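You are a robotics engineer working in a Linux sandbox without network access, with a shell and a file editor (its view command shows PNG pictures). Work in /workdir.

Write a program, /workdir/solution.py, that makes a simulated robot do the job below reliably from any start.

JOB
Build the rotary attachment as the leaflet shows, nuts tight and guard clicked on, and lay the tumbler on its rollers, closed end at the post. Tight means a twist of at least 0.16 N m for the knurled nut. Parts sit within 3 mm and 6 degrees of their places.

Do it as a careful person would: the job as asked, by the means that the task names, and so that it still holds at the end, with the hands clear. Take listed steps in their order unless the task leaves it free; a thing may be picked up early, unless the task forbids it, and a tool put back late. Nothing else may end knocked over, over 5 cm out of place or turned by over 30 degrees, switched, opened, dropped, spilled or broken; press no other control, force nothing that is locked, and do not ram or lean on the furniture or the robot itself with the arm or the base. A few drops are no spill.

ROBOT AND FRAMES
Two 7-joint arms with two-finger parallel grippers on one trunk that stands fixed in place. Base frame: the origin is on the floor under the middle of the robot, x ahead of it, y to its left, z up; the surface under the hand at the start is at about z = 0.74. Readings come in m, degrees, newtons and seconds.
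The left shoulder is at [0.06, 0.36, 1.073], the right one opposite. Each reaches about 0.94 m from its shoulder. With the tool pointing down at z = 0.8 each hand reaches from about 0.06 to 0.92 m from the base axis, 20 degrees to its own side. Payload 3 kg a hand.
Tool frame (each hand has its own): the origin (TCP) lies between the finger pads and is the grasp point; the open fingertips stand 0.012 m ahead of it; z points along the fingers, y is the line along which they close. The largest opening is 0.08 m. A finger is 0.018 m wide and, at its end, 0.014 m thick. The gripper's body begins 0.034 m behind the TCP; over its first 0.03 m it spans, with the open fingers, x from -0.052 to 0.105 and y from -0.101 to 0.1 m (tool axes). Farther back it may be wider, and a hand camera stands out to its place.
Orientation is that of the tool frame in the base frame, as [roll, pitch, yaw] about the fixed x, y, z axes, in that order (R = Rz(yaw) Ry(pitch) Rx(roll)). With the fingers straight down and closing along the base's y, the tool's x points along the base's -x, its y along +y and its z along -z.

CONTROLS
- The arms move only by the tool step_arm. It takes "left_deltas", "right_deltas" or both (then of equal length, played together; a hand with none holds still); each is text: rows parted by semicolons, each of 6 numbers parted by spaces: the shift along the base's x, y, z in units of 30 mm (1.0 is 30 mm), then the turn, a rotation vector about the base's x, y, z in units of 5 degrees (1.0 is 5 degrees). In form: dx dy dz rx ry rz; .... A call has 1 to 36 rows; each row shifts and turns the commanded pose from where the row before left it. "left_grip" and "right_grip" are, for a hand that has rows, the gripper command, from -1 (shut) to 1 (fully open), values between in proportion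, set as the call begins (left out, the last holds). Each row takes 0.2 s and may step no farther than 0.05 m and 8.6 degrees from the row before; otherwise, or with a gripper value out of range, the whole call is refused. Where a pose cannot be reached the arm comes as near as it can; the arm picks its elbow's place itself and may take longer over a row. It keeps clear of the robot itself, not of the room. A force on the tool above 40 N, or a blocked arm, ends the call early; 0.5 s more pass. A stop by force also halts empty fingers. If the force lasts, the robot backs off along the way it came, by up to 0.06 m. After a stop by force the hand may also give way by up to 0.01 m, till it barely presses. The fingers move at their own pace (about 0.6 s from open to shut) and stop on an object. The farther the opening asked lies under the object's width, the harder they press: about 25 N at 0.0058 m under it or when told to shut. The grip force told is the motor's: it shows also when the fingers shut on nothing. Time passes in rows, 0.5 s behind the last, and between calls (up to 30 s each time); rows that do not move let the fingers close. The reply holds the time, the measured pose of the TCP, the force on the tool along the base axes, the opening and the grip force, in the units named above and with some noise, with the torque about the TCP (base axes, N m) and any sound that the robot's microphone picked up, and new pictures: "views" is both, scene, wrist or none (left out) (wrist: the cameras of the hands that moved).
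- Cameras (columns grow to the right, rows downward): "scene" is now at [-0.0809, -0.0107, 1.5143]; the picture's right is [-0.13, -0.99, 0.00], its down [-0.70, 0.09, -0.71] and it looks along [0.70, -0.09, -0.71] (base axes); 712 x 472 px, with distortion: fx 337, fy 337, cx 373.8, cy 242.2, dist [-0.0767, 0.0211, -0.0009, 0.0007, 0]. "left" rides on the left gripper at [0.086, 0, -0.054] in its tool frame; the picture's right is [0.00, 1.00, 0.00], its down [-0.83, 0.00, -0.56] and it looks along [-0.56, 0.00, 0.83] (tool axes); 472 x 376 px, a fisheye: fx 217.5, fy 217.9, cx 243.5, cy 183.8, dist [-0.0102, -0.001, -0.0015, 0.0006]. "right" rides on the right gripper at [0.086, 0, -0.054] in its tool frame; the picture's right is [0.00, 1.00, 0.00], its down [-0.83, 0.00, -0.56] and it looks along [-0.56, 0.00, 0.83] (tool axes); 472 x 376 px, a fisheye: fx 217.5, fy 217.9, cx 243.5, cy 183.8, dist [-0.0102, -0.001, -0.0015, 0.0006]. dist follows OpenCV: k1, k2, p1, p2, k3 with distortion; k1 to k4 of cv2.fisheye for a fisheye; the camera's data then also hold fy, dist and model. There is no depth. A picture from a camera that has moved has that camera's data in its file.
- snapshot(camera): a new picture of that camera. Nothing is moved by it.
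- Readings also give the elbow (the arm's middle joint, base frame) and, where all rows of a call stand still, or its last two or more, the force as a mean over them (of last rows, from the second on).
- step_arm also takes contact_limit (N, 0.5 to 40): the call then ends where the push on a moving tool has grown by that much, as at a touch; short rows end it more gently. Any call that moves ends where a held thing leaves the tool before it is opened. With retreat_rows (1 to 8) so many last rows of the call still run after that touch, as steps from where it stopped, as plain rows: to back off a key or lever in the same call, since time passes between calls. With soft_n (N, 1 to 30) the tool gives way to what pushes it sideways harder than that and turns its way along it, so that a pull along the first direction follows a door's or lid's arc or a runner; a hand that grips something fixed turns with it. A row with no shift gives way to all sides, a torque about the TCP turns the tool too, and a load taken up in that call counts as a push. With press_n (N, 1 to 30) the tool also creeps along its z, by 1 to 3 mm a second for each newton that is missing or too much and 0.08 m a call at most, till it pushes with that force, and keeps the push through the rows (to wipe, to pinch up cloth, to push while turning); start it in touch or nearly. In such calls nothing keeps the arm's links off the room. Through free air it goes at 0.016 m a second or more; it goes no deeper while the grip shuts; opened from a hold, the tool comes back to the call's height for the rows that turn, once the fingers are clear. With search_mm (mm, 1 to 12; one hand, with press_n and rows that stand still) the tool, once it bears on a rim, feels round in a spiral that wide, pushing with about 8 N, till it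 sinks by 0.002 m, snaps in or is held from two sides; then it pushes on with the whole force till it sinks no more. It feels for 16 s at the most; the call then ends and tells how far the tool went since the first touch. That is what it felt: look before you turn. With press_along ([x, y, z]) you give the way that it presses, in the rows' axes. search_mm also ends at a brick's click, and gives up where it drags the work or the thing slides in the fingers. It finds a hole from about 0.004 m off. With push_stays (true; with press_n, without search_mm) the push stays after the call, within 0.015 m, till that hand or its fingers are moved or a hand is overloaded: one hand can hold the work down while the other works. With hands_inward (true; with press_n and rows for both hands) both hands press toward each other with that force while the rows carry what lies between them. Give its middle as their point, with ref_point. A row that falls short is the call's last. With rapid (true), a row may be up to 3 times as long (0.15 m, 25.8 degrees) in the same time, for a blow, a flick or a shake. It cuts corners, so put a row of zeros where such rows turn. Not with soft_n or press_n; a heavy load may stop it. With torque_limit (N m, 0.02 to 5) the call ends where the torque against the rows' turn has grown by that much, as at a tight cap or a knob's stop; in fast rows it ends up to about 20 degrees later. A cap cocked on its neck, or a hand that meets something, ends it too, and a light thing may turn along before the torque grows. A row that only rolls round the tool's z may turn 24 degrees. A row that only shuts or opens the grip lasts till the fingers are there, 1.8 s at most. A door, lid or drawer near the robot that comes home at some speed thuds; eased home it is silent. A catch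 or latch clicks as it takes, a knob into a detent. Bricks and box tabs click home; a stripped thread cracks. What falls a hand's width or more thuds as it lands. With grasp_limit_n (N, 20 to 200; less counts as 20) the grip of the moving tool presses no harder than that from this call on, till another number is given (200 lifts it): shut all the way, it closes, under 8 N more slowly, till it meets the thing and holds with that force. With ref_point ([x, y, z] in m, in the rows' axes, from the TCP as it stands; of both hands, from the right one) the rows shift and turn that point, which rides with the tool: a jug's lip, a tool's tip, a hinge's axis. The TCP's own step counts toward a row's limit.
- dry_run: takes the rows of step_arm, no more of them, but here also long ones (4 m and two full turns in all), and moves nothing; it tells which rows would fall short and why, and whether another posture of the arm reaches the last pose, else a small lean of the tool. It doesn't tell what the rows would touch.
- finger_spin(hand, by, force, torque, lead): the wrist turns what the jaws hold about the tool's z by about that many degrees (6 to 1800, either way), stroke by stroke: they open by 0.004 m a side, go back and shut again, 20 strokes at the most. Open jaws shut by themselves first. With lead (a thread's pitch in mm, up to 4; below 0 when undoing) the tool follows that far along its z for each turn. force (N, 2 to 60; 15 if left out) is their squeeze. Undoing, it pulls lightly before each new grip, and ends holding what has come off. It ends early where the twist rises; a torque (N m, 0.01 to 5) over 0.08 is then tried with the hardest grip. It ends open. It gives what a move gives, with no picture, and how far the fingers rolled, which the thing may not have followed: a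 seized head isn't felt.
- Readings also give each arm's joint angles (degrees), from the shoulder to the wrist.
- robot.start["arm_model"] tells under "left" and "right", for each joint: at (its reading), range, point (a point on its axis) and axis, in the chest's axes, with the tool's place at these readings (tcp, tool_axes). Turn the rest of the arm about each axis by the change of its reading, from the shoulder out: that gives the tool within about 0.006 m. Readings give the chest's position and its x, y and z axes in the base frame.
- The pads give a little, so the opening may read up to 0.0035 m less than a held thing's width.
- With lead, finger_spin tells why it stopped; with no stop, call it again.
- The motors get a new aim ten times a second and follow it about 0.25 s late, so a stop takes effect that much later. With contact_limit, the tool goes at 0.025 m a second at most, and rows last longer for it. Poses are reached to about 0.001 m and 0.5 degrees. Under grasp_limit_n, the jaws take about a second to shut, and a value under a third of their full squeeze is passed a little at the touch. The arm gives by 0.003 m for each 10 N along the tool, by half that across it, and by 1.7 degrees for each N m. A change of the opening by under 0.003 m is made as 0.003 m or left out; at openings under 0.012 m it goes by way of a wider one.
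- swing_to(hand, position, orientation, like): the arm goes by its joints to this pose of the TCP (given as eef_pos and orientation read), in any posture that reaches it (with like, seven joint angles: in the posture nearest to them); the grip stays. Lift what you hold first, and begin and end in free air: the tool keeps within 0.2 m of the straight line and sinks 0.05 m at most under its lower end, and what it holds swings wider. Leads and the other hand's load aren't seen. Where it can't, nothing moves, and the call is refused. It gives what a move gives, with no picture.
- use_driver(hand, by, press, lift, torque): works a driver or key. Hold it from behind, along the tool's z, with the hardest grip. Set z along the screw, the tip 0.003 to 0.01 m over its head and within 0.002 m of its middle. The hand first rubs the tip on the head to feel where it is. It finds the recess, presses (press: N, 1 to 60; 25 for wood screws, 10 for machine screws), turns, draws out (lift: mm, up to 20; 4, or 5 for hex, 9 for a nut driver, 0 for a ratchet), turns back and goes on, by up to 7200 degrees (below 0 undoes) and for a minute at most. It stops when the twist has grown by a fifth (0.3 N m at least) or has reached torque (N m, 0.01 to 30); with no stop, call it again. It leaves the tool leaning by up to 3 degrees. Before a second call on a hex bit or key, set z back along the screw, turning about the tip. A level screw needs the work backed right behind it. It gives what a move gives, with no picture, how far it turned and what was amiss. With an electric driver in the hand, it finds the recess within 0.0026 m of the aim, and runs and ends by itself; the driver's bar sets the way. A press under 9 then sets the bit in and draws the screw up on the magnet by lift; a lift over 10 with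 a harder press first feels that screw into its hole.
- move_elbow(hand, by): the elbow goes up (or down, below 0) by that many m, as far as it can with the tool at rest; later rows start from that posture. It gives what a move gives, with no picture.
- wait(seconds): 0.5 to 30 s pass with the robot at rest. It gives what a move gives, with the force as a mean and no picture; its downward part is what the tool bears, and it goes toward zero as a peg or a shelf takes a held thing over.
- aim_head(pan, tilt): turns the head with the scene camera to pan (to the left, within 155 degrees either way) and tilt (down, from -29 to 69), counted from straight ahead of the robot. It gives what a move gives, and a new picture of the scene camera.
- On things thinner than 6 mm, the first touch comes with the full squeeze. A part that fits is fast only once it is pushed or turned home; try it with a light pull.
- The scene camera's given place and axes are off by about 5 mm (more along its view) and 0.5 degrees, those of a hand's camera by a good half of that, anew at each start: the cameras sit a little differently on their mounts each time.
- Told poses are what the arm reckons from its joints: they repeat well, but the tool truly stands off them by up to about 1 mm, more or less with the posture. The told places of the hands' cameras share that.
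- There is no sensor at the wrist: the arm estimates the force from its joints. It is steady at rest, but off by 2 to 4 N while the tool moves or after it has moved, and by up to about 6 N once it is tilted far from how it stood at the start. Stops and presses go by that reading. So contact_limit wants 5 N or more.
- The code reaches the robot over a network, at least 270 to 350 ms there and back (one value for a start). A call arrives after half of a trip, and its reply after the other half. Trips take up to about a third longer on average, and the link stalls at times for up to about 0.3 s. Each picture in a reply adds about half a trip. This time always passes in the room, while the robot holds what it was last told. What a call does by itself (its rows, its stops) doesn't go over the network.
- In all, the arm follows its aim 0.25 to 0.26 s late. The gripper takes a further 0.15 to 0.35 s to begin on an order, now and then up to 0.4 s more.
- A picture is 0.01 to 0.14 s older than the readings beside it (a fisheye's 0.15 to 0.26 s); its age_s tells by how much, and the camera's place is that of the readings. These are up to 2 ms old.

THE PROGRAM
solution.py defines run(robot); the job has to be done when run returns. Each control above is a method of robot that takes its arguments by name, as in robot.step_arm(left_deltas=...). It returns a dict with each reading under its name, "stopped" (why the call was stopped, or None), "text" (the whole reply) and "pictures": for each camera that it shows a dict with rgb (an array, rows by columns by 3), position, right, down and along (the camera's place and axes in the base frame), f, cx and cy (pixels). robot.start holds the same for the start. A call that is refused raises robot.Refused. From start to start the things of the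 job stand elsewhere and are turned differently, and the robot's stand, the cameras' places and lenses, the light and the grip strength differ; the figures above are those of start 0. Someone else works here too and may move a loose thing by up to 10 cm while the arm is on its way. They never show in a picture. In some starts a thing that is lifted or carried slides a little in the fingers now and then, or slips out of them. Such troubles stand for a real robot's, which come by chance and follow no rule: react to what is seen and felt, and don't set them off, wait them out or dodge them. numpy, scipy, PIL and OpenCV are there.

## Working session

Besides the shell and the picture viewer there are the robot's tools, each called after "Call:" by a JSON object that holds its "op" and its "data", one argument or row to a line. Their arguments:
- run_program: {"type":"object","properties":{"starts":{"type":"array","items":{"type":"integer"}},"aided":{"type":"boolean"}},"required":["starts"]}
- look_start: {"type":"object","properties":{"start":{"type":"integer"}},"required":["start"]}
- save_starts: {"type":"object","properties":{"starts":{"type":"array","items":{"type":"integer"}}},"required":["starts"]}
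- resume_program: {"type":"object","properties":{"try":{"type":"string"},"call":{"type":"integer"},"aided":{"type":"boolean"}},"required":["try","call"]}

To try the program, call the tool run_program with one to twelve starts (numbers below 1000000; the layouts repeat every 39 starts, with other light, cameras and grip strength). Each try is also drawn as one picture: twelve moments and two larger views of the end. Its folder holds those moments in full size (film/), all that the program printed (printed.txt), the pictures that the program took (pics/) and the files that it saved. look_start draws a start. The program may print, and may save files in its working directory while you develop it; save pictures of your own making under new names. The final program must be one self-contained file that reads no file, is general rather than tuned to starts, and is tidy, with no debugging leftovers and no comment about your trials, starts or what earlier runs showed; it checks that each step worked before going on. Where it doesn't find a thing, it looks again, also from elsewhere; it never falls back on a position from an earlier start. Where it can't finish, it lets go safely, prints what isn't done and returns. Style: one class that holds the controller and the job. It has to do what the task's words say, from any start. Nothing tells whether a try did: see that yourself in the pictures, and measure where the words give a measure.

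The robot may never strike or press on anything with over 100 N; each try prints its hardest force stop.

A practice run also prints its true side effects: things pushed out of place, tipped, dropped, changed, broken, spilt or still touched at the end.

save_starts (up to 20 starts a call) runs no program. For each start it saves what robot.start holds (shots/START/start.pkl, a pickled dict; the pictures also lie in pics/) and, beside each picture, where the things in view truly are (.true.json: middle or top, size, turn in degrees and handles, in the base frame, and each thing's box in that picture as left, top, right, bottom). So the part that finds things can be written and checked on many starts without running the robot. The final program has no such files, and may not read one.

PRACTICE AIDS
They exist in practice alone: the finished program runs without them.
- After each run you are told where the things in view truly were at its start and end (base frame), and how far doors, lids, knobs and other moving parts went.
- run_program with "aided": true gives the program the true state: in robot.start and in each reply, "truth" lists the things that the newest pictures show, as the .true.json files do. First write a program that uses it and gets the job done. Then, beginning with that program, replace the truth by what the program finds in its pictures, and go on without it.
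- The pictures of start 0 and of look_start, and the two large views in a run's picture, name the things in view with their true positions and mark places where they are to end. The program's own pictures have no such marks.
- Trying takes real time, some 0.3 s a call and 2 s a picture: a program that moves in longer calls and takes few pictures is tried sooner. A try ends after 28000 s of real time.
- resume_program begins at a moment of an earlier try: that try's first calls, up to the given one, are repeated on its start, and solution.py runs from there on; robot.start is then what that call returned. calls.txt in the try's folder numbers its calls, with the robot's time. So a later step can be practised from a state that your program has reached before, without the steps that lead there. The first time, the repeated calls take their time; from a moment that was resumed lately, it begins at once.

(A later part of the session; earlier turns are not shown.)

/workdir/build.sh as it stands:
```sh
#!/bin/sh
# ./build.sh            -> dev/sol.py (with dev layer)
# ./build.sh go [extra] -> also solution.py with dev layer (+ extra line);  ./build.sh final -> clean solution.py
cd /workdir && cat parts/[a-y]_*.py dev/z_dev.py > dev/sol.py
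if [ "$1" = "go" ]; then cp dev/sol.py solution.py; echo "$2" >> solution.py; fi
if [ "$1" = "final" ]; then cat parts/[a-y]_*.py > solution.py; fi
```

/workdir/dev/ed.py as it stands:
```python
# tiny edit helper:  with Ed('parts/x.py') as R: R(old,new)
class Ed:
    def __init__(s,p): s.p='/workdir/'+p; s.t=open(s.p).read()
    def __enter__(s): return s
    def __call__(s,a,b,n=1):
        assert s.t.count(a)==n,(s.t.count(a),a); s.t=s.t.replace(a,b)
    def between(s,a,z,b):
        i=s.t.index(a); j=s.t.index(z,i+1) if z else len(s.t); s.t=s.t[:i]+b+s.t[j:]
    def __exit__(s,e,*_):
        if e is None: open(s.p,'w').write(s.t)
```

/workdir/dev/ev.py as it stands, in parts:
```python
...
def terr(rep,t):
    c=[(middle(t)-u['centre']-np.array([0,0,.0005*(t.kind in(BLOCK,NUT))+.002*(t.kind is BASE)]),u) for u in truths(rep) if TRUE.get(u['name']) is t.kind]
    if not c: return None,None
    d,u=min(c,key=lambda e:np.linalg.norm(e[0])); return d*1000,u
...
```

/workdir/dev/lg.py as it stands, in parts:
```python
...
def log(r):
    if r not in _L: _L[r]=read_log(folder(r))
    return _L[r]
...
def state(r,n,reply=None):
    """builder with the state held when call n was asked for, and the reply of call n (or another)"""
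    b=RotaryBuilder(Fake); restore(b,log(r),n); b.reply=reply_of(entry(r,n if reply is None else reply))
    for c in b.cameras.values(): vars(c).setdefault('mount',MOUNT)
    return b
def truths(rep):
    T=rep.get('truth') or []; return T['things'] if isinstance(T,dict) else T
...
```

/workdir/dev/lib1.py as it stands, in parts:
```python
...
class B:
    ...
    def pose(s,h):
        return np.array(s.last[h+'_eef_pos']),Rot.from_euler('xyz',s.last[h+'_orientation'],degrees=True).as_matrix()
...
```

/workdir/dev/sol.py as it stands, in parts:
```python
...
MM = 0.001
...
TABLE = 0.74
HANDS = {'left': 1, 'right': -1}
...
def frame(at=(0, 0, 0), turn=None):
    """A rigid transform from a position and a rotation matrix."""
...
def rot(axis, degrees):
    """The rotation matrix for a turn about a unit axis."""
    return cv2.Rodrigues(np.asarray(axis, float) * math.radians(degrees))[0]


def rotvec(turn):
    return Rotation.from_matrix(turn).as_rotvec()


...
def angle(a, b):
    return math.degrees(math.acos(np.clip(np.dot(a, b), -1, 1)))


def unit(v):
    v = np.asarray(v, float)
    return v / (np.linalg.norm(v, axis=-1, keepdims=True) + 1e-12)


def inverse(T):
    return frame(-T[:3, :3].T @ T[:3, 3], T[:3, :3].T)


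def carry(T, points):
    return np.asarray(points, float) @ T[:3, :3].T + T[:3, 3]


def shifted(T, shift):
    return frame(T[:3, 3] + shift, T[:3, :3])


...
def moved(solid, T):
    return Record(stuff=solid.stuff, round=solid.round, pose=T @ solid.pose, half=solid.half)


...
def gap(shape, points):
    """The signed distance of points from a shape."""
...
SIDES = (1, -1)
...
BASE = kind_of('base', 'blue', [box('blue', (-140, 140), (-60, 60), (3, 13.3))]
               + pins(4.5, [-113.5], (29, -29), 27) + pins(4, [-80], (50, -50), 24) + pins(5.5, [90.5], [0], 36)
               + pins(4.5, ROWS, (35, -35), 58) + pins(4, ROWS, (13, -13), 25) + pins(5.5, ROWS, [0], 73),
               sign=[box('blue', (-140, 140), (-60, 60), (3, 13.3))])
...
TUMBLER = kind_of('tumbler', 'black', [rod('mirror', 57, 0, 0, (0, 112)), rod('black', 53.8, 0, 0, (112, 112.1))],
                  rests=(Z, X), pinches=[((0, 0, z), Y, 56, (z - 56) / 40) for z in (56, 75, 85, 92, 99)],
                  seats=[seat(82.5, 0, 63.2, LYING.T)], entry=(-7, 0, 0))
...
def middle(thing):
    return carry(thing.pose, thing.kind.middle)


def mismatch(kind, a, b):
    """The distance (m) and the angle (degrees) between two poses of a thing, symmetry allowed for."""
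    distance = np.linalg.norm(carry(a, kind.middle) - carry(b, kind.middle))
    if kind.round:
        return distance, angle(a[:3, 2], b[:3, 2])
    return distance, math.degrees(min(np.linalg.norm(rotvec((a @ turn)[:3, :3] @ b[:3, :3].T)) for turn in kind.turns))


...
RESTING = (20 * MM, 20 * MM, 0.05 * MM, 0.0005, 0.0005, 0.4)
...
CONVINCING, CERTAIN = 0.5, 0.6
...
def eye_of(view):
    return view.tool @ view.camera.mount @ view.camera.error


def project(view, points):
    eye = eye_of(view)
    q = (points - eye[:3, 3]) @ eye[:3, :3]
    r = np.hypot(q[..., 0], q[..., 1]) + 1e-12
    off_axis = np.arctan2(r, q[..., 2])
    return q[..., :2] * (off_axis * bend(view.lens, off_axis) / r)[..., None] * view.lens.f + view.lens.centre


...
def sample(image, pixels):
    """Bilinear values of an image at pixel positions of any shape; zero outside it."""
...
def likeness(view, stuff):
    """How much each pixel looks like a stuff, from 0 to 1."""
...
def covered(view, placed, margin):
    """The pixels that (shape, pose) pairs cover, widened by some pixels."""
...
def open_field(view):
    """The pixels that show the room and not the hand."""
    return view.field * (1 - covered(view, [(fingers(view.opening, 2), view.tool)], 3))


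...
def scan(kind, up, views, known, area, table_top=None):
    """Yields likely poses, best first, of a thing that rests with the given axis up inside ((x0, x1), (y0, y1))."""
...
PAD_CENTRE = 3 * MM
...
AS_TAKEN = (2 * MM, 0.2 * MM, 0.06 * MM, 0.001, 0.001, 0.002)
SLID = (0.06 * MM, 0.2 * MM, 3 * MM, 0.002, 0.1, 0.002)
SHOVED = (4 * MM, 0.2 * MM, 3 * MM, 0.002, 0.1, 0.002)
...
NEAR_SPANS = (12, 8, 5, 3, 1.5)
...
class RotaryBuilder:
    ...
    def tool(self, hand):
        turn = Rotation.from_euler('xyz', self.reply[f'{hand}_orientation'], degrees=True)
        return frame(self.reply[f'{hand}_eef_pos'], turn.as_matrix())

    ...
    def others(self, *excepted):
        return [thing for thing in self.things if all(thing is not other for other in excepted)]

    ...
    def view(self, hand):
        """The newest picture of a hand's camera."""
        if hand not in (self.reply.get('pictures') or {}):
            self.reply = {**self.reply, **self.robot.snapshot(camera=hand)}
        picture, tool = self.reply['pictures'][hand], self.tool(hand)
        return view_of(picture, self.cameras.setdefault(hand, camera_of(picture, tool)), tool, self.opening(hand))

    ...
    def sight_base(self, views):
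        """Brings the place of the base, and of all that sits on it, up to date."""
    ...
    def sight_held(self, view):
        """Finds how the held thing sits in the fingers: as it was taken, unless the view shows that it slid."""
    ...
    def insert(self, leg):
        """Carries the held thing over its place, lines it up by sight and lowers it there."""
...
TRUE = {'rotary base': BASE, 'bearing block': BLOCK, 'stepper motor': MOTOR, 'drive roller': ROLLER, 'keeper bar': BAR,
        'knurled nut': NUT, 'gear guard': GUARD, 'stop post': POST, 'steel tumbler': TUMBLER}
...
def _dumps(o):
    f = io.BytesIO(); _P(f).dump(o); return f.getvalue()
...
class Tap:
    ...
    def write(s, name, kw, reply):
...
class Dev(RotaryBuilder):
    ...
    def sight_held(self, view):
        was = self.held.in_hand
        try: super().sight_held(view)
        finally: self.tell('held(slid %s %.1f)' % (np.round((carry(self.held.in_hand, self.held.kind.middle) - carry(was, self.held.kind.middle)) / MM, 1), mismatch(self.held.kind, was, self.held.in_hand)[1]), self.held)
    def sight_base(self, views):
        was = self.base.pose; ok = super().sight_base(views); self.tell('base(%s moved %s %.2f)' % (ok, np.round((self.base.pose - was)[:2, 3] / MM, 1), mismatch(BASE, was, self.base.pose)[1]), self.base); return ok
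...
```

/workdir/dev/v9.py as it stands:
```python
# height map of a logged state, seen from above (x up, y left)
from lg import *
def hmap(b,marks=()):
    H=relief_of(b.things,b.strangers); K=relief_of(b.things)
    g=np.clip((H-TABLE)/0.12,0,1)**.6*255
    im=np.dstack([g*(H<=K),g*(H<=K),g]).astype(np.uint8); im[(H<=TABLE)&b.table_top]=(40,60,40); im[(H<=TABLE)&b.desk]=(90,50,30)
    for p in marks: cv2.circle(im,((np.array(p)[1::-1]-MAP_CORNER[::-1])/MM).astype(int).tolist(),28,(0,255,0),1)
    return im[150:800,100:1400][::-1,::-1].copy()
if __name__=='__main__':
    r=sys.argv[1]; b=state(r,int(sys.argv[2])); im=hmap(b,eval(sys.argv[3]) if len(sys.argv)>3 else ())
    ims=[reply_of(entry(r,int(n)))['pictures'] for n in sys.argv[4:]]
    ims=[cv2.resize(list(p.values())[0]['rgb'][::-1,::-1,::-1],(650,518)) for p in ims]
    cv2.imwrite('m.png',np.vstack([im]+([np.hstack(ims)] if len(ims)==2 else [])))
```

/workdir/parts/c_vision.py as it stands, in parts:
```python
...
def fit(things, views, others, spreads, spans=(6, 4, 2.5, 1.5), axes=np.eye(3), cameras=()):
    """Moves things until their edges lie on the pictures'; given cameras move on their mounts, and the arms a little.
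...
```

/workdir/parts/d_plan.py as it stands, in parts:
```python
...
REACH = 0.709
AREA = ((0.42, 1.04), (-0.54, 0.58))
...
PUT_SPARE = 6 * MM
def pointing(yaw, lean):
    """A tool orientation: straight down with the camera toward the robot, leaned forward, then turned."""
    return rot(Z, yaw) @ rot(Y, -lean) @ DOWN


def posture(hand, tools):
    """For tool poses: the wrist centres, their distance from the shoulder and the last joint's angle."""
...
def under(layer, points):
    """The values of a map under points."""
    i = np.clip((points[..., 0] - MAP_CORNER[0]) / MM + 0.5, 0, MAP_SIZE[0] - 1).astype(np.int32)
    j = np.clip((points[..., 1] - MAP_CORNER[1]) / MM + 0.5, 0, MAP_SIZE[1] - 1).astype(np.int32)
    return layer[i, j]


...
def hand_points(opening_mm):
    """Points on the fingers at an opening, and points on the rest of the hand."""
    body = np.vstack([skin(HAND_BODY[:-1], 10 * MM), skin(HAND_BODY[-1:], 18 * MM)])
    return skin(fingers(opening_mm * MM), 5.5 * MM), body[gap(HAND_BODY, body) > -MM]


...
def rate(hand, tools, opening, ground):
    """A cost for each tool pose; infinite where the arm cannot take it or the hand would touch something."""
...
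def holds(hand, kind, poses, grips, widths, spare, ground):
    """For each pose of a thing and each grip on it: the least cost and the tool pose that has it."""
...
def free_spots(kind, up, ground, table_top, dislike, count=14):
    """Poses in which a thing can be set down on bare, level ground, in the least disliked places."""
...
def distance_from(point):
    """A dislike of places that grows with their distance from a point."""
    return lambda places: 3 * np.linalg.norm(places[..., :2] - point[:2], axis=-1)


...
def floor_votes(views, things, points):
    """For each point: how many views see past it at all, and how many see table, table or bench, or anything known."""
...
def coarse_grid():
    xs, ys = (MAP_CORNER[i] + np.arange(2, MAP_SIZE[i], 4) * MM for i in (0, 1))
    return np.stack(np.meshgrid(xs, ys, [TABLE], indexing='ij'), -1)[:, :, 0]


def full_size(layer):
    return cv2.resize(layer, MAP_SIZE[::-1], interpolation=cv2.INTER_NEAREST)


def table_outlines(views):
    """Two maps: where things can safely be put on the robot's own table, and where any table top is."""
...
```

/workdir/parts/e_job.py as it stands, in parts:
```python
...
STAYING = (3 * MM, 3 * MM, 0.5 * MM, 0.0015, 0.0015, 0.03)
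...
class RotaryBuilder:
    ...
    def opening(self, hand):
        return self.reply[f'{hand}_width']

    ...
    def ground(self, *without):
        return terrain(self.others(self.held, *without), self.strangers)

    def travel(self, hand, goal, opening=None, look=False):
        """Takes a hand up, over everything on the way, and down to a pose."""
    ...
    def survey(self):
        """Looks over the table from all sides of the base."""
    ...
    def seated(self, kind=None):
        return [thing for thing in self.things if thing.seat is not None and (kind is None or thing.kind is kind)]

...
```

```bash
cd /workdir; cat > /tmp/e.py <<'EOF'
import sys; sys.path.insert(0,'/workdir/dev')
from ed import Ed
with Ed('parts/c_vision.py') as R:
    R("""    weights = np.minimum(1, np.linalg.norm(runs, axis=1)) * np.where(stuff[0] != stuff[1], 1, 0.3)
""","""    faint = (stuff[0] == stuff[1]) | np.isin(stuff, ('mirror', 'table')).all(0)
    weights = np.minimum(1, np.linalg.norm(runs, axis=1)) * np.where(faint, 0.3, 1)
""")
EOF
python3 /tmp/e.py; ./build.sh; cd dev; cat > v11.py <<'EOF'
# qualities of the in-hand models on logged hover views
from lg import *
M={'taken':AS_TAKEN,'moved':(2*MM,.2*MM,2*MM,.001,.001,.002),'slid':SLID,'shov':SHOVED}
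for r in sys.argv[1:]:
    for e in log(r)[:-1]:
        if e['stack'].endswith('insert>travel') and e['reply'].get('pictures'):
            b=state(r,e['n']); h=list(b.reply['pictures'])[0]; v=b.view(h); t=b.held
            axes,pads,taken=v.tool[:3,:3]@t.axes,carry(v.tool,PAD_CENTRE*Z),v.tool@t.taken
            pin=Record(shape=t.kind.shape,middle=carry(inverse(taken),pads)); out=[]
            for k,s in M.items():
                g=Record(kind=pin,pose=taken); fit([g],[v],b.others(t),[s],NEAR_SPANS,axes)
                d=(middle(g)-pads)@axes/MM; out.append('%s q%.2f x%4.1f z%4.1f r%4.1f'%(k[:2],g.quality,d[0],d[2],np.degrees(rotvec(g.pose[:3,:3]@taken[:3,:3].T))@axes[:,1]))
            q=[float(o.split()[1][1:]) for o in out]
            if max(q)>q[0]+.03: print(r[-2:],e['n'],t.kind.name[-5:],' | '.join(out),'true',[u['tilt'] for u in truths(b.reply) if TRUE.get(u['name']) is t.kind and np.linalg.norm(u['centre']-middle(t))<.06 and u['centre'][2]>.81])
EOF
python3 v11.py 018_start{1,7,8,15,16,37}
```

```text
t1 67 motor ta q0.76 x 0.6 z 0.1 r 0.0 | mo q0.79 x-0.0 z 0.6 r-0.0 | sl q0.79 x-0.0 z 0.6 r-0.2 | sh q0.80 x-0.3 z 0.8 r-0.3 true []
t1 98 r bar ta q0.84 x 0.4 z 0.0 r-0.0 | mo q0.88 x-0.1 z 0.7 r 0.0 | sl q0.87 x-0.0 z 0.6 r 0.2 | sh q0.88 x-0.5 z 1.2 r 0.6 true [0]
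t1 107 r bar ta q0.79 x 0.6 z 0.0 r-0.0 | mo q0.83 x-0.4 z 0.6 r-0.0 | sl q0.82 x-0.0 z 0.4 r-0.1 | sh q0.82 x-0.3 z 0.5 r-0.1 true []
t1 116 d nut ta q0.73 x 1.9 z 0.0 r-0.0 | mo q0.81 x-0.8 z 1.2 r-0.0 | sl q0.81 x-0.0 z 0.8 r-1.4 | sh q0.81 x-0.3 z 1.0 r-1.2 true []
t1 171 d nut ta q0.75 x 0.6 z 0.0 r 0.0 | mo q0.76 x 0.1 z 0.5 r 0.0 | sl q0.81 x-0.0 z 0.8 r 2.9 | sh q0.83 x-0.9 z 1.6 r 3.8 true [4]
t1 258 guard ta q0.46 x 0.3 z-0.0 r-0.0 | mo q0.89 x-1.1 z-4.5 r 0.0 | sl q0.83 x-0.0 z-5.4 r 1.8 | sh q0.89 x-1.1 z-4.6 r 0.1 true []
t1 324 mbler ta q0.38 x 6.2 z-0.0 r-0.0 | mo q0.36 x 5.5 z-0.4 r-0.0 | sl q0.70 x 0.0 z-0.0 r-9.4 | sh q0.82 x 2.6 z 0.6 r-7.3 true []
t1 325 mbler ta q0.34 x 6.0 z-0.0 r-0.0 | mo q0.33 x 3.6 z-1.4 r-0.0 | sl q0.68 x 0.0 z 0.0 r-9.1 | sh q0.78 x 2.8 z 0.6 r-6.8 true [90]
t1 336 mbler ta q0.65 x-0.5 z 0.0 r-0.0 | mo q0.82 x-0.5 z 1.2 r-0.0 | sl q0.81 x-0.0 z 1.3 r 0.4 | sh q0.84 x-0.8 z 1.0 r-0.4 true []
t7 51 block ta q0.73 x 1.3 z 0.0 r 0.0 | mo q0.72 x 1.1 z 0.0 r 0.0 | sl q0.71 x 0.0 z 0.5 r 1.4 | sh q0.77 x-0.2 z 1.0 r 1.3 true []
t7 112 r bar ta q0.82 x 0.2 z 0.0 r-0.0 | mo q0.86 x-0.3 z 0.7 r 0.0 | sl q0.85 x-0.0 z 0.4 r-0.1 | sh q0.87 x-0.4 z 0.8 r 0.2 true []
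t7 121 r bar ta q0.68 x 2.1 z 0.0 r 0.0 | mo q0.69 x 1.2 z 0.4 r 0.0 | sl q0.71 x 0.0 z 0.6 r 0.8 | sh q0.72 x 0.7 z 0.4 r 0.6 true []
t7 133 d nut ta q0.60 x 1.7 z 0.0 r-0.0 | mo q0.65 x 0.0 z 1.2 r-0.0 | sl q0.65 x-0.0 z 1.2 r-0.1 | sh q0.65 x-0.1 z 1.3 r-0.1 true []
t7 321 guard ta q0.37 x 1.3 z-0.0 r-0.0 | mo q0.55 x 1.3 z-3.9 r-0.0 | sl q0.76 x-0.0 z 0.9 r-7.2 | sh q0.76 x-0.1 z 1.2 r-7.7 true []
15 24 block ta q0.66 x 0.5 z-0.0 r 0.0 | mo q0.74 x 1.0 z-0.5 r 0.0 | sl q0.72 x 0.0 z 0.1 r 2.8 | sh q0.74 x 0.9 z-0.3 r 1.6 true []
16 61 block ta q0.67 x 0.9 z-0.0 r-0.0 | mo q0.83 x 2.5 z-0.9 r-0.0 | sl q0.79 x 0.0 z-0.1 r-4.7 | sh q0.84 x 1.4 z-0.4 r-2.7 true []
16 77 block ta q0.66 x 1.2 z-0.0 r-0.0 | mo q0.82 x 3.8 z-1.3 r-0.0 | sl q0.60 x 0.0 z 0.1 r-8.3 | sh q0.85 x 2.1 z-0.4 r-5.0 true [2]
16 147 oller ta q0.63 x-0.1 z 0.0 r 0.0 | mo q0.68 x-1.3 z 2.1 r 0.0 | sl q0.60 x-0.0 z-0.1 r 1.1 | sh q0.72 x-1.2 z 1.4 r 1.1 true []
16 168 r bar ta q0.79 x-0.6 z 0.0 r-0.0 | mo q0.88 x-1.5 z 1.2 r 0.0 | sl q0.78 x-0.0 z-0.2 r-0.8 | sh q0.88 x-1.6 z 1.3 r 0.1 true [0]
16 188 r bar ta q0.79 x 0.8 z 0.0 r-0.0 | mo q0.86 x 0.2 z 1.2 r 0.0 | sl q0.86 x 0.0 z 1.6 r 0.3 | sh q0.86 x 0.2 z 1.4 r 0.3 true [0]
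16 198 d nut ta q0.65 x 0.2 z 0.0 r 0.0 | mo q0.72 x-1.4 z 2.6 r 0.0 | sl q0.67 x-0.0 z 0.6 r 3.0 | sh q0.81 x-2.0 z 4.0 r 3.2 true []
16 372  post ta q0.62 x-1.2 z 0.0 r 0.0 | mo q0.66 x 0.1 z-0.7 r 0.0 | sl q0.68 x-0.0 z-0.6 r-0.6 | sh q0.68 x 0.3 z-0.8 r-0.4 true []
16 391 mbler ta q0.71 x-1.3 z-0.0 r 0.0 | mo q0.77 x-1.3 z-0.8 r 0.0 | sl q0.86 x-0.0 z-0.1 r 1.7 | sh q0.86 x-0.2 z-0.2 r 1.5 true []
37 14 block ta q0.66 x 2.4 z 0.0 r 0.0 | mo q0.67 x 2.5 z-0.0 r 0.0 | sl q0.62 x 0.0 z 0.9 r-4.4 | sh q0.77 x 3.4 z-0.4 r 2.2 true []
```

```bash
cd /workdir; cat > /tmp/e.py <<'EOF'
import sys; sys.path.insert(0,'/workdir/dev')
from ed import Ed
with Ed('parts/e_job.py') as R:
    R.between("AS_TAKEN = ","STAYING = ","""AS_TAKEN = (2 * MM, 0.2 * MM, 0.06 * MM, 0.001, 0.001, 0.002)
SLID = (2 * MM, 0.2 * MM, 3 * MM, 0.001, 0.001, 0.002)
SWUNG = (2 * MM, 0.2 * MM, 3 * MM, 0.002, 0.1, 0.002)
SLID_DOUBT, SWUNG_DOUBT = 0.04, 0.12
""")
    R.between("        slides = itertools.product(((SLID","            guess = Record(kind=pinched","""        downs = (0, 6 * MM, 12 * MM)
        ways = [(AS_TAKEN, 0, 0, 0)] + [(SLID, SLID_DOUBT, 0, down) for down in downs]
        ways += [(SWUNG, SWUNG_DOUBT, turn, down) for turn in (0, 12, -12, 25, -25) for down in downs]
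        for spreads, doubt, turn, down in ways:
""")
    R("""            guess.merit = guess.quality - doubt - min(0.1, 0.01 * across ** 2) - np.clip(0.05 * (up - 0.5), 0, 0.1)
""","""            guess.merit = guess.quality - doubt - np.clip(0.02 * (abs(across) - 2), 0, 0.1) - np.clip(0.04 * (up - 1.5), 0, 0.1)
""")
    R("if best.merit > 0.7 and down:","if best.merit > 0.68 and spreads is SWUNG:")
EOF
python3 /tmp/e.py; ./build.sh; cd dev; cat > v12.py <<'EOF'
# relative error held-vs-base on logged hover views
from lg import *
import sol
from ev import terr
D=[]
for r in sys.argv[1:]:
    for e in log(r)[:-1]:
        if e['stack'].endswith('insert>travel') and e['reply'].get('pictures') and (r,e['n'])!=('018_start7',321): D.append((r,e['n']))
for name,sets in (('cur',{}),('free z',dict(SLID_DOUBT=-.1)),('fixed z',dict(SLID_DOUBT=.2,SWUNG_DOUBT=.25)),('mid',dict(AS_TAKEN=(2*MM,.2*MM,.15*MM,.001,.001,.002),SLID_DOUBT=.08))):
    old={k:getattr(sol,k) for k in sets}; vars(sol).update(sets); E=[]; big=[]
    for r,n in D:
        b=state(r,n); h=list(b.reply['pictures'])[0]; v=b.view(h); t=b.held; t.pose=v.tool@t.in_hand
        b.sight_held(v); b.sight_base([v]); d,u=terr(b.reply,t); db,ub=terr(b.reply,b.base)
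        if d is None or db is None or np.linalg.norm(d)>15: continue
        yaw=math.degrees(math.atan2(b.base.pose[1,0],b.base.pose[0,0])); rel=(d-db)[:2]
        ax=unit(t.axes[:,0]@v.tool[:3,:3].T)[:2]; E.append((rel@ax,rel@[-ax[1],ax[0]],min(abs(angle(t.pose[:3,2],Z)-u['tilt']),abs(angle(t.pose[:3,2],Z)-90-u['tilt']))))
        if np.linalg.norm(rel)>2 or E[-1][2]>2: big.append('%s/%d %s %s'%(r[9:],n,t.kind.name[-5:],np.round(E[-1],1)))
    print(name,len(E),'rms',np.sqrt(np.mean(np.square(E),0)),'mean',np.mean(E,0),big,flush=True); vars(sol).update(old)
EOF
python3 v12.py 018_start{1,7,8,15,16,37}
```

```text
cur 54 rms [1.18 0.57 0.85] mean [0.3  0.01 0.44] ['1/171 d nut [0.3 0.8 3.7]', '7/51 block [ 2.5 -0.6  0.9]', '7/102 oller [-2.7  1.   0.1]', '7/121 r bar [ 2.2 -0.4  0.1]', '15/58 block [2.7 0.2 0.1]', '16/61 block [ 1.6 -1.3  0.1]', '16/77 block [ 1.5 -0.4  3.4]', '16/157 oller [-2.4 -0.7  0.2]', '37/14 block [0.9 0.4 2.6]', '37/84 block [2.4 0.6 0. ]']
free z 54 rms [1.23 0.57 0.82] mean [0.22 0.   0.42] ['1/171 d nut [-0.2  0.8  3.7]', '7/51 block [ 2.5 -0.6  0.9]', '7/102 oller [-2.7  0.9  0.1]', '16/51 block [ 2.  -0.4  0.1]', '16/61 block [ 1.6 -1.3  0.1]', '16/77 block [ 1.5 -0.4  3.4]', '16/157 oller [-2.4 -0.8  0.2]', '16/261 d nut [ 3.7 -0.   0.2]']
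fixed z 54 rms [1.17 0.57 0.82] mean [0.32 0.01 0.42] ['1/171 d nut [0.3 0.8 3.7]', '7/51 block [ 2.5 -0.6  0.9]', '7/102 oller [-2.7  1.   0.1]', '7/121 r bar [ 2.2 -0.4  0.1]', '15/58 block [2.7 0.2 0.1]', '16/77 block [-0.9 -0.4  3.4]', '16/157 oller [-2.4 -0.7  0.2]', '16/372  post [-2.1 -0.2  0.9]', '37/84 block [2.4 0.6 0. ]']
mid 54 rms [1.13 0.57 0.72] mean [0.34 0.01 0.39] ['1/171 d nut [0.3 0.8 3.7]', '7/51 block [ 2.3 -0.5  0.9]', '7/102 oller [-2.7  1.   0.1]', '7/121 r bar [ 2.  -0.4  0.1]', '15/58 block [2.5 0.2 0.1]', '16/61 block [ 1.6 -1.3  0.1]', '16/157 oller [-2.4 -0.7  0.2]', '16/372  post [-2.1 -0.2  0.9]', '37/14 block [0.9 0.4 2.6]', '37/84 block [2.  0.6 0. ]']
```

```bash
cd /workdir; cat > /tmp/e.py <<'EOF'
import sys; sys.path.insert(0,'/workdir/dev')
from ed import Ed
with Ed('parts/e_job.py') as R:
    R("AS_TAKEN = (2 * MM, 0.2 * MM, 0.06 * MM,","AS_TAKEN = (2 * MM, 0.2 * MM, 0.15 * MM,")
    R("SLID_DOUBT, SWUNG_DOUBT = 0.04, 0.12\n","")
    R("(SLID, SLID_DOUBT, 0, down)","(SLID, 0.07, 0, down)")
    R("(SWUNG, SWUNG_DOUBT, turn, down)","(SWUNG, 0.13, turn, down)")
    # belief of the commanded pose
    R("""        elif np.linalg.norm(miss) < 2 * MM:
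""","""        elif np.linalg.norm(miss) < 2 * MM and not np.allclose(path[0], aim) and not self.anchored(hand):
""")
    R("""    def play(self, hand, poses""","""    def anchored(self, hand):
        \"\"\"Whether the fingers squeeze something that they do not carry.\"\"\"
        return self.held is None and self.opening(hand) > 0.01 and self.reply[f'{hand}_gripper_force'] > 3

    def play(self, hand, poses""")
    R("        self.travel(hand, tools[costs.argmin()], 0.08, look=True)","        self.travel(hand, tools[costs.argmin()], None if self.held else 0.08, look=True)")
    R("""        self.desk, self.table_top = table_outlines(views)""","""        self.desk, self.table_top = table_outlines(views, self.base.pose[1, 3])""")
    R("carve(views, self.things, self.table_top)","carve(views, self.things, self.desk, self.table_top)")
    R.between("    def sight_base(self, views):","    def sight_held(",'''    def assembly(self, parts, pose):
        """The base with some of its parts, as one thing that stands level at a pose."""
        shape = BASE.shape + [moved(solid, thing.seat) for thing in parts for solid in thing.kind.shape]
        yaw = math.degrees(math.atan2(pose[1, 0], pose[0, 0]))
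        return Record(kind=Record(shape=shape, middle=BASE.middle), pose=frame((*pose[:2, 3], TABLE), rot(Z, yaw)))

    def sight_base(self, views):
        """Brings the place of the base, and of all that sits on it, up to date. Tells whether the views show it."""
        fixed = [thing for thing in self.seated() if not thing.kind.round]
        whole = self.assembly(fixed, self.base.pose)
        fit([whole], views, self.others(self.base, *fixed), [STAYING], (8, 5, 3, 1.5))
        if whole.quality < 1.1 * CONVINCING:
            offsets = [step * np.array([math.cos(a), math.sin(a), 0]) for step in (0.012, 0.03, 0.06) for a in range(6)]
            guesses = [shifted(self.base.pose, offset) for offset in [0, *offsets]]
            guesses += [guess @ frame(turn=rot(Z, flip)) for flip in (0, 180)
                        for guess in itertools.islice(scan(BASE, Z, views, [], AREA), 1)]
            for guess in guesses:
                other = self.assembly(self.seated(), guess)
                for spans in ((25, 16, 12, 8), (8, 5, 3, 1.5)):
                    fit([other], views, self.others(self.base, *self.seated()), [RESTING], spans)
                whole = max(whole, other, key=lambda option: option.quality)
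                if whole.quality > CERTAIN:
                    break
        if whole.quality < 0.9 * CONVINCING:
            return False
        self.base.pose, self.base.quality = whole.pose, whole.quality
        for thing in self.seated():
            thing.pose = self.base.pose @ thing.seat
        return True

    def track_base(self, hand):
        """Sights the base in the newest view; where that fails, finds it from farther off and gives up the step."""
        if not self.sight_base([self.view(hand)]):
            self.base_lost = True
            raise RuntimeError('the base is not where it was')

''')
    R("        self.troubled = False\n","        self.troubled = self.base_lost = False\n")
    R("""        best = min(legs, key=lambda leg: leg.cost)
        if not best.final:""","""        best = min(legs, key=lambda leg: leg.cost)
        if ground.slack and best.cost > 25 and np.isfinite([*puts.values()]).any():
            best = min(best, self.fetch(thing, ground), key=lambda leg: leg.cost)
        if not best.final:""")
    R("""    def aside(self, thing, busy, ground):""",'''    def fetch(self, thing, ground):
        """A leg that takes a thing any old how from where no square grasp has room, and puts it down in the open."""
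        kind, best = thing.kind, Record(cost=np.inf, final=True)
        for hand, side in HANDS.items():
            grips = rough_grips(hand, thing, ground)
            dislike = distance_from(np.array([0.66, 0.25 * side]))
            for rank, up in enumerate(kind.rests if grips else ()):
                spots = free_spots(kind, up, ground, self.desk, dislike, 6)
                spots = [spot for spot in spots if mismatch(kind, spot, thing.pose)[0] > 0.03]
                for cost, tool, width in grips if spots else ():
                    grip = inverse(thing.pose) @ tool
                    costs, tools = holds(hand, kind, [shifted(spot, 3 * MM * Z) for spot in spots], grip[None],
                                         np.array([width]), PUT_SPARE, ground)
                    cost += 12 + 3 * rank + 0.5 * costs.min() + self.setbacks * self.chance.random()
                    if cost < best.cost:
                        best = Record(cost=cost, hand=hand, thing=thing, ground=ground, grip=grip, width=width, rough=True,
                                      target=spots[costs.argmin()], final=False, tools=[tool, tools[costs.argmin(), 0]])
        return best

    def aside(self, thing, busy, ground):''')
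    R("target=targets[target], final=final)","target=targets[target], final=final, rough=False)")
with Ed('parts/d_plan.py') as R:
    R("""            chosen = (widths == width)[:, None] & (tilt < (35 if ground.slack and not kind.round else 8 + 4 * ground.slack)) & (options[..., 2, 2] < -0.25)
""","""            chosen = (widths == width)[:, None] & (tilt < most) & (options[..., 2, 2] < -0.25)
""")
    R("""    tools = np.zeros(costs.shape + (4, 4))
""","""    tools = np.zeros(costs.shape + (4, 4))
    most = 8 if not ground.slack else 12 if kind is TUMBLER else 35
""")
    R("""def alike(kind, pose):""",'''def rough_grips(hand, thing, ground, count=10):
    """The best ways to get the pads round a thing, square to its faces or not: (cost, tool pose, width)."""
    kind, points = thing.kind, carry(thing.pose, thing.kind.skin).astype(np.float32)
    turns = [pointing(yaw, lean) @ rot(X, roll) for yaw in range(0, 360, 15) for lean in range(-60, 61, 15)
             for roll in (0, 15, -15, 30, -30)]
    centres = carry(thing.pose, np.unique([kind.middle] + [np.array(pinch[0]) * MM for pinch in kind.pinches], axis=0))
    found = []
    for centre, back in itertools.product(centres, (3 * MM, 8 * MM)):
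        tools = np.array([frame(centre - back * turn[:, 2], turn) for turn in turns], np.float32)
        tools = tools[posture(hand, tools)[1] < REACH + 8 * MM]
        near = points[np.linalg.norm(points - centre, axis=1) < 0.06]
        x, y, z = np.moveaxis((near - tools[:, None, :3, 3]) @ tools[:, :3, :3] - PAD_CENTRE * Z, -1, 0)
        quarters = np.array([(np.abs(x - a) < 4.5 * MM) & (np.abs(z - b) < 4.5 * MM)
                             for a in (4.5 * MM, -4.5 * MM) for b in (4.5 * MM, -4.5 * MM)])
        faces = np.array([np.where(quarters, side * y, -1).max(2) for side in SIDES])
        high, low = faces.max(1)
        uneven = np.minimum(faces.max(1, keepdims=True) - faces, 6 * MM).sum((0, 1)) / (8 * MM)
        tools[:, :3, 3] += ((high - low) / 2)[:, None] * tools[:, :3, 1]
        widths = np.ceil((high + low) / (3 * MM)) * 3 * MM
        for width in np.unique(widths[(widths > 8 * MM) & (widths < 0.07)]):
            rows = np.nonzero((widths == width) & (uneven < 4.5))[0]
            costs = rate(hand, tools[rows], width + 8 * MM, ground) + 2 * uneven[rows] + 4 * np.abs(tools[rows, 2, 1])
            found += [(cost, tools[row].astype(float), float(width)) for cost, row in zip(costs, rows) if cost < np.inf]
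    clear = (grip for grip in sorted(found, key=lambda grip: grip[0])[:400] if gap(kind.shape, carry(
        inverse(thing.pose) @ grip[1], np.vstack(hand_points(round(grip[2] / MM) + 8)))).min() > 1.5 * MM)
    return list(itertools.islice(clear, count))


def alike(kind, pose):''')
    R.between("def floor_votes(","def coarse_grid",'''def floor_votes(views, things, points):
    """For each point: how many views see past it at all, and how many see table, bench, tape or anything known."""
    votes = np.zeros(points.shape[:-1] + (5,), int)
    for view in views:
        if view.floor is None or view.floor[0] != len(things):
            floors = [likeness(view, 'table') > 0.4, likeness(view, 'bench') > 0.4, likeness(view, 'yellow') > 0.3]
            plain = np.max(floors + [covered(view, [(t.kind.shape, t.pose) for t in things], 3)], 0)
            view.floor = len(things), np.array([open_field(view), *floors, plain], np.float32)
        pixels = project(view, points)
        seen = np.stack([sample(layer, pixels) > 0.5 for layer in view.floor[1]], -1)
        votes += seen & seen[..., :1] & (np.linalg.norm(points - eye_of(view)[:3, 3], axis=-1, keepdims=True) < 0.55)
    return np.moveaxis(votes, -1, 0)


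''')
    R.between("def table_outlines(views):",None,'''def table_outlines(views, home):
    """Two maps: the robot's own desk around y = home, up to the neighbour's tape, and where any table top is."""
    grid, maps = coarse_grid(), []
    seen, table, bench, tape, _ = floor_votes(views, [], grid)
    for bare, rim in ((table, 11), (table + bench, 3)):
        bare = cv2.morphologyEx((bare > 0.6 * seen).astype(np.uint8), cv2.MORPH_OPEN, np.ones((5, 5)))
        top = np.zeros(bare.shape, np.uint8)
        cv2.fillConvexPoly(top, cv2.convexHull(cv2.findNonZero(bare)), 1)
        maps.append(cv2.erode(top, np.ones((rim, rim))))
    length = np.convolve((tape > 0.5 * seen).sum(0), np.ones(3) / 3, 'same') * 4 * MM
    if length.max() > 0.15:
        border = grid[0, length.argmax(), 1]
        maps[0][(grid[..., 1] - border) * (border - home) > 0] = 0
    return [full_size(layer) > 0 for layer in maps]


def carve(views, things, desk, table_top):
    """A height map of whatever else stands on the table: the space through which the views do not see past.

    Beside the robot's own desk, where other people's things stand, any doubt counts as an obstacle.
    """
    grid = coarse_grid()
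    seen, *_, plain = floor_votes(views, things, grid)
    foreign = ~under(desk, grid).any(0) & under(table_top, grid)
    standing = (under(table_top, grid) & (seen > 1) & (plain == 0)) | (foreign & (plain < seen))
    standing = cv2.morphologyEx(standing.astype(np.uint8), cv2.MORPH_OPEN, np.ones((3, 3))) > 0
    heights = np.full(standing.shape, TABLE, np.float32)
    for level in np.arange(1, 20) * 0.01:
        heights[standing] = TABLE + level
        seen, *_, plain = floor_votes(views, things, grid[standing] + level * Z)
        standing[standing] = ((seen > 0) & (plain == 0)) | (foreign[standing] & ((level < 0.045) | (plain < 0.5 * seen)))
    return full_size(heights)
''')
EOF
python3 /tmp/e.py; ./build.sh; cd dev; cat > v13.py <<'EOF'
from ev import *
from v9 import hmap
ims=[]
for r in sys.argv[1:]:
    b=survey(r); ims.append(cv2.resize(hmap(b),None,fx=.55,fy=.55,interpolation=cv2.INTER_AREA))
    for t in b.things: vars(t).pop('relief',None)
    import sol; open('map_%s.pkl'%r.split('start')[1],'wb').write(sol._dumps((b.things,b.strangers,b.desk,b.table_top)))
cv2.imwrite('m.png',np.vstack([np.hstack(ims[i:i+2]) for i in range(0,len(ims),2)]))
EOF
python3 v13.py 018_start{1,7,8,15,16,37} 016_start{0,2,4,5} | grep -v '^   [a-z]' | cut -c1-60
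```

```text
018_start1 13s [array([ 0.86, -0.43, -3.62, -1.96, -5.45,  4
   MISSING []
018_start7 15s [array([ 0.57, -0.69, -0.91, -2.32,  0.19, -0
   MISSING []
018_start8 19s [array([ 1.03, -0.2 , -5.25,  1.8 ,  4.04, -2
   MISSING []
018_start15 17s [array([-2.15,  0.04,  0.04, -1.74,  1.15,  
   MISSING []
018_start16 18s [array([ 3.01,  1.71, -4.59, -0.06,  0.7 ,  
   MISSING ['leaflet']
018_start37 12s [array([-1.39, -3.5 ,  0.07,  0.21, -0.01, -
   MISSING ['bearing block']
016_start0 17s [array([-3.51, -2.84,  2.47, -3.16, -7.99, -0
   MISSING []
016_start2 22s [array([-0.85, -2.94, -2.32, -2.75,  1.6 ,  2
   MISSING []
016_start4 21s [array([-1.87,  1.29,  1.01,  0.03,  3.35, -3
   MISSING []
016_start5 15s [array([ 2.25, -1.12, -0.25, -0.77, -2.25,  1
   MISSING []
```

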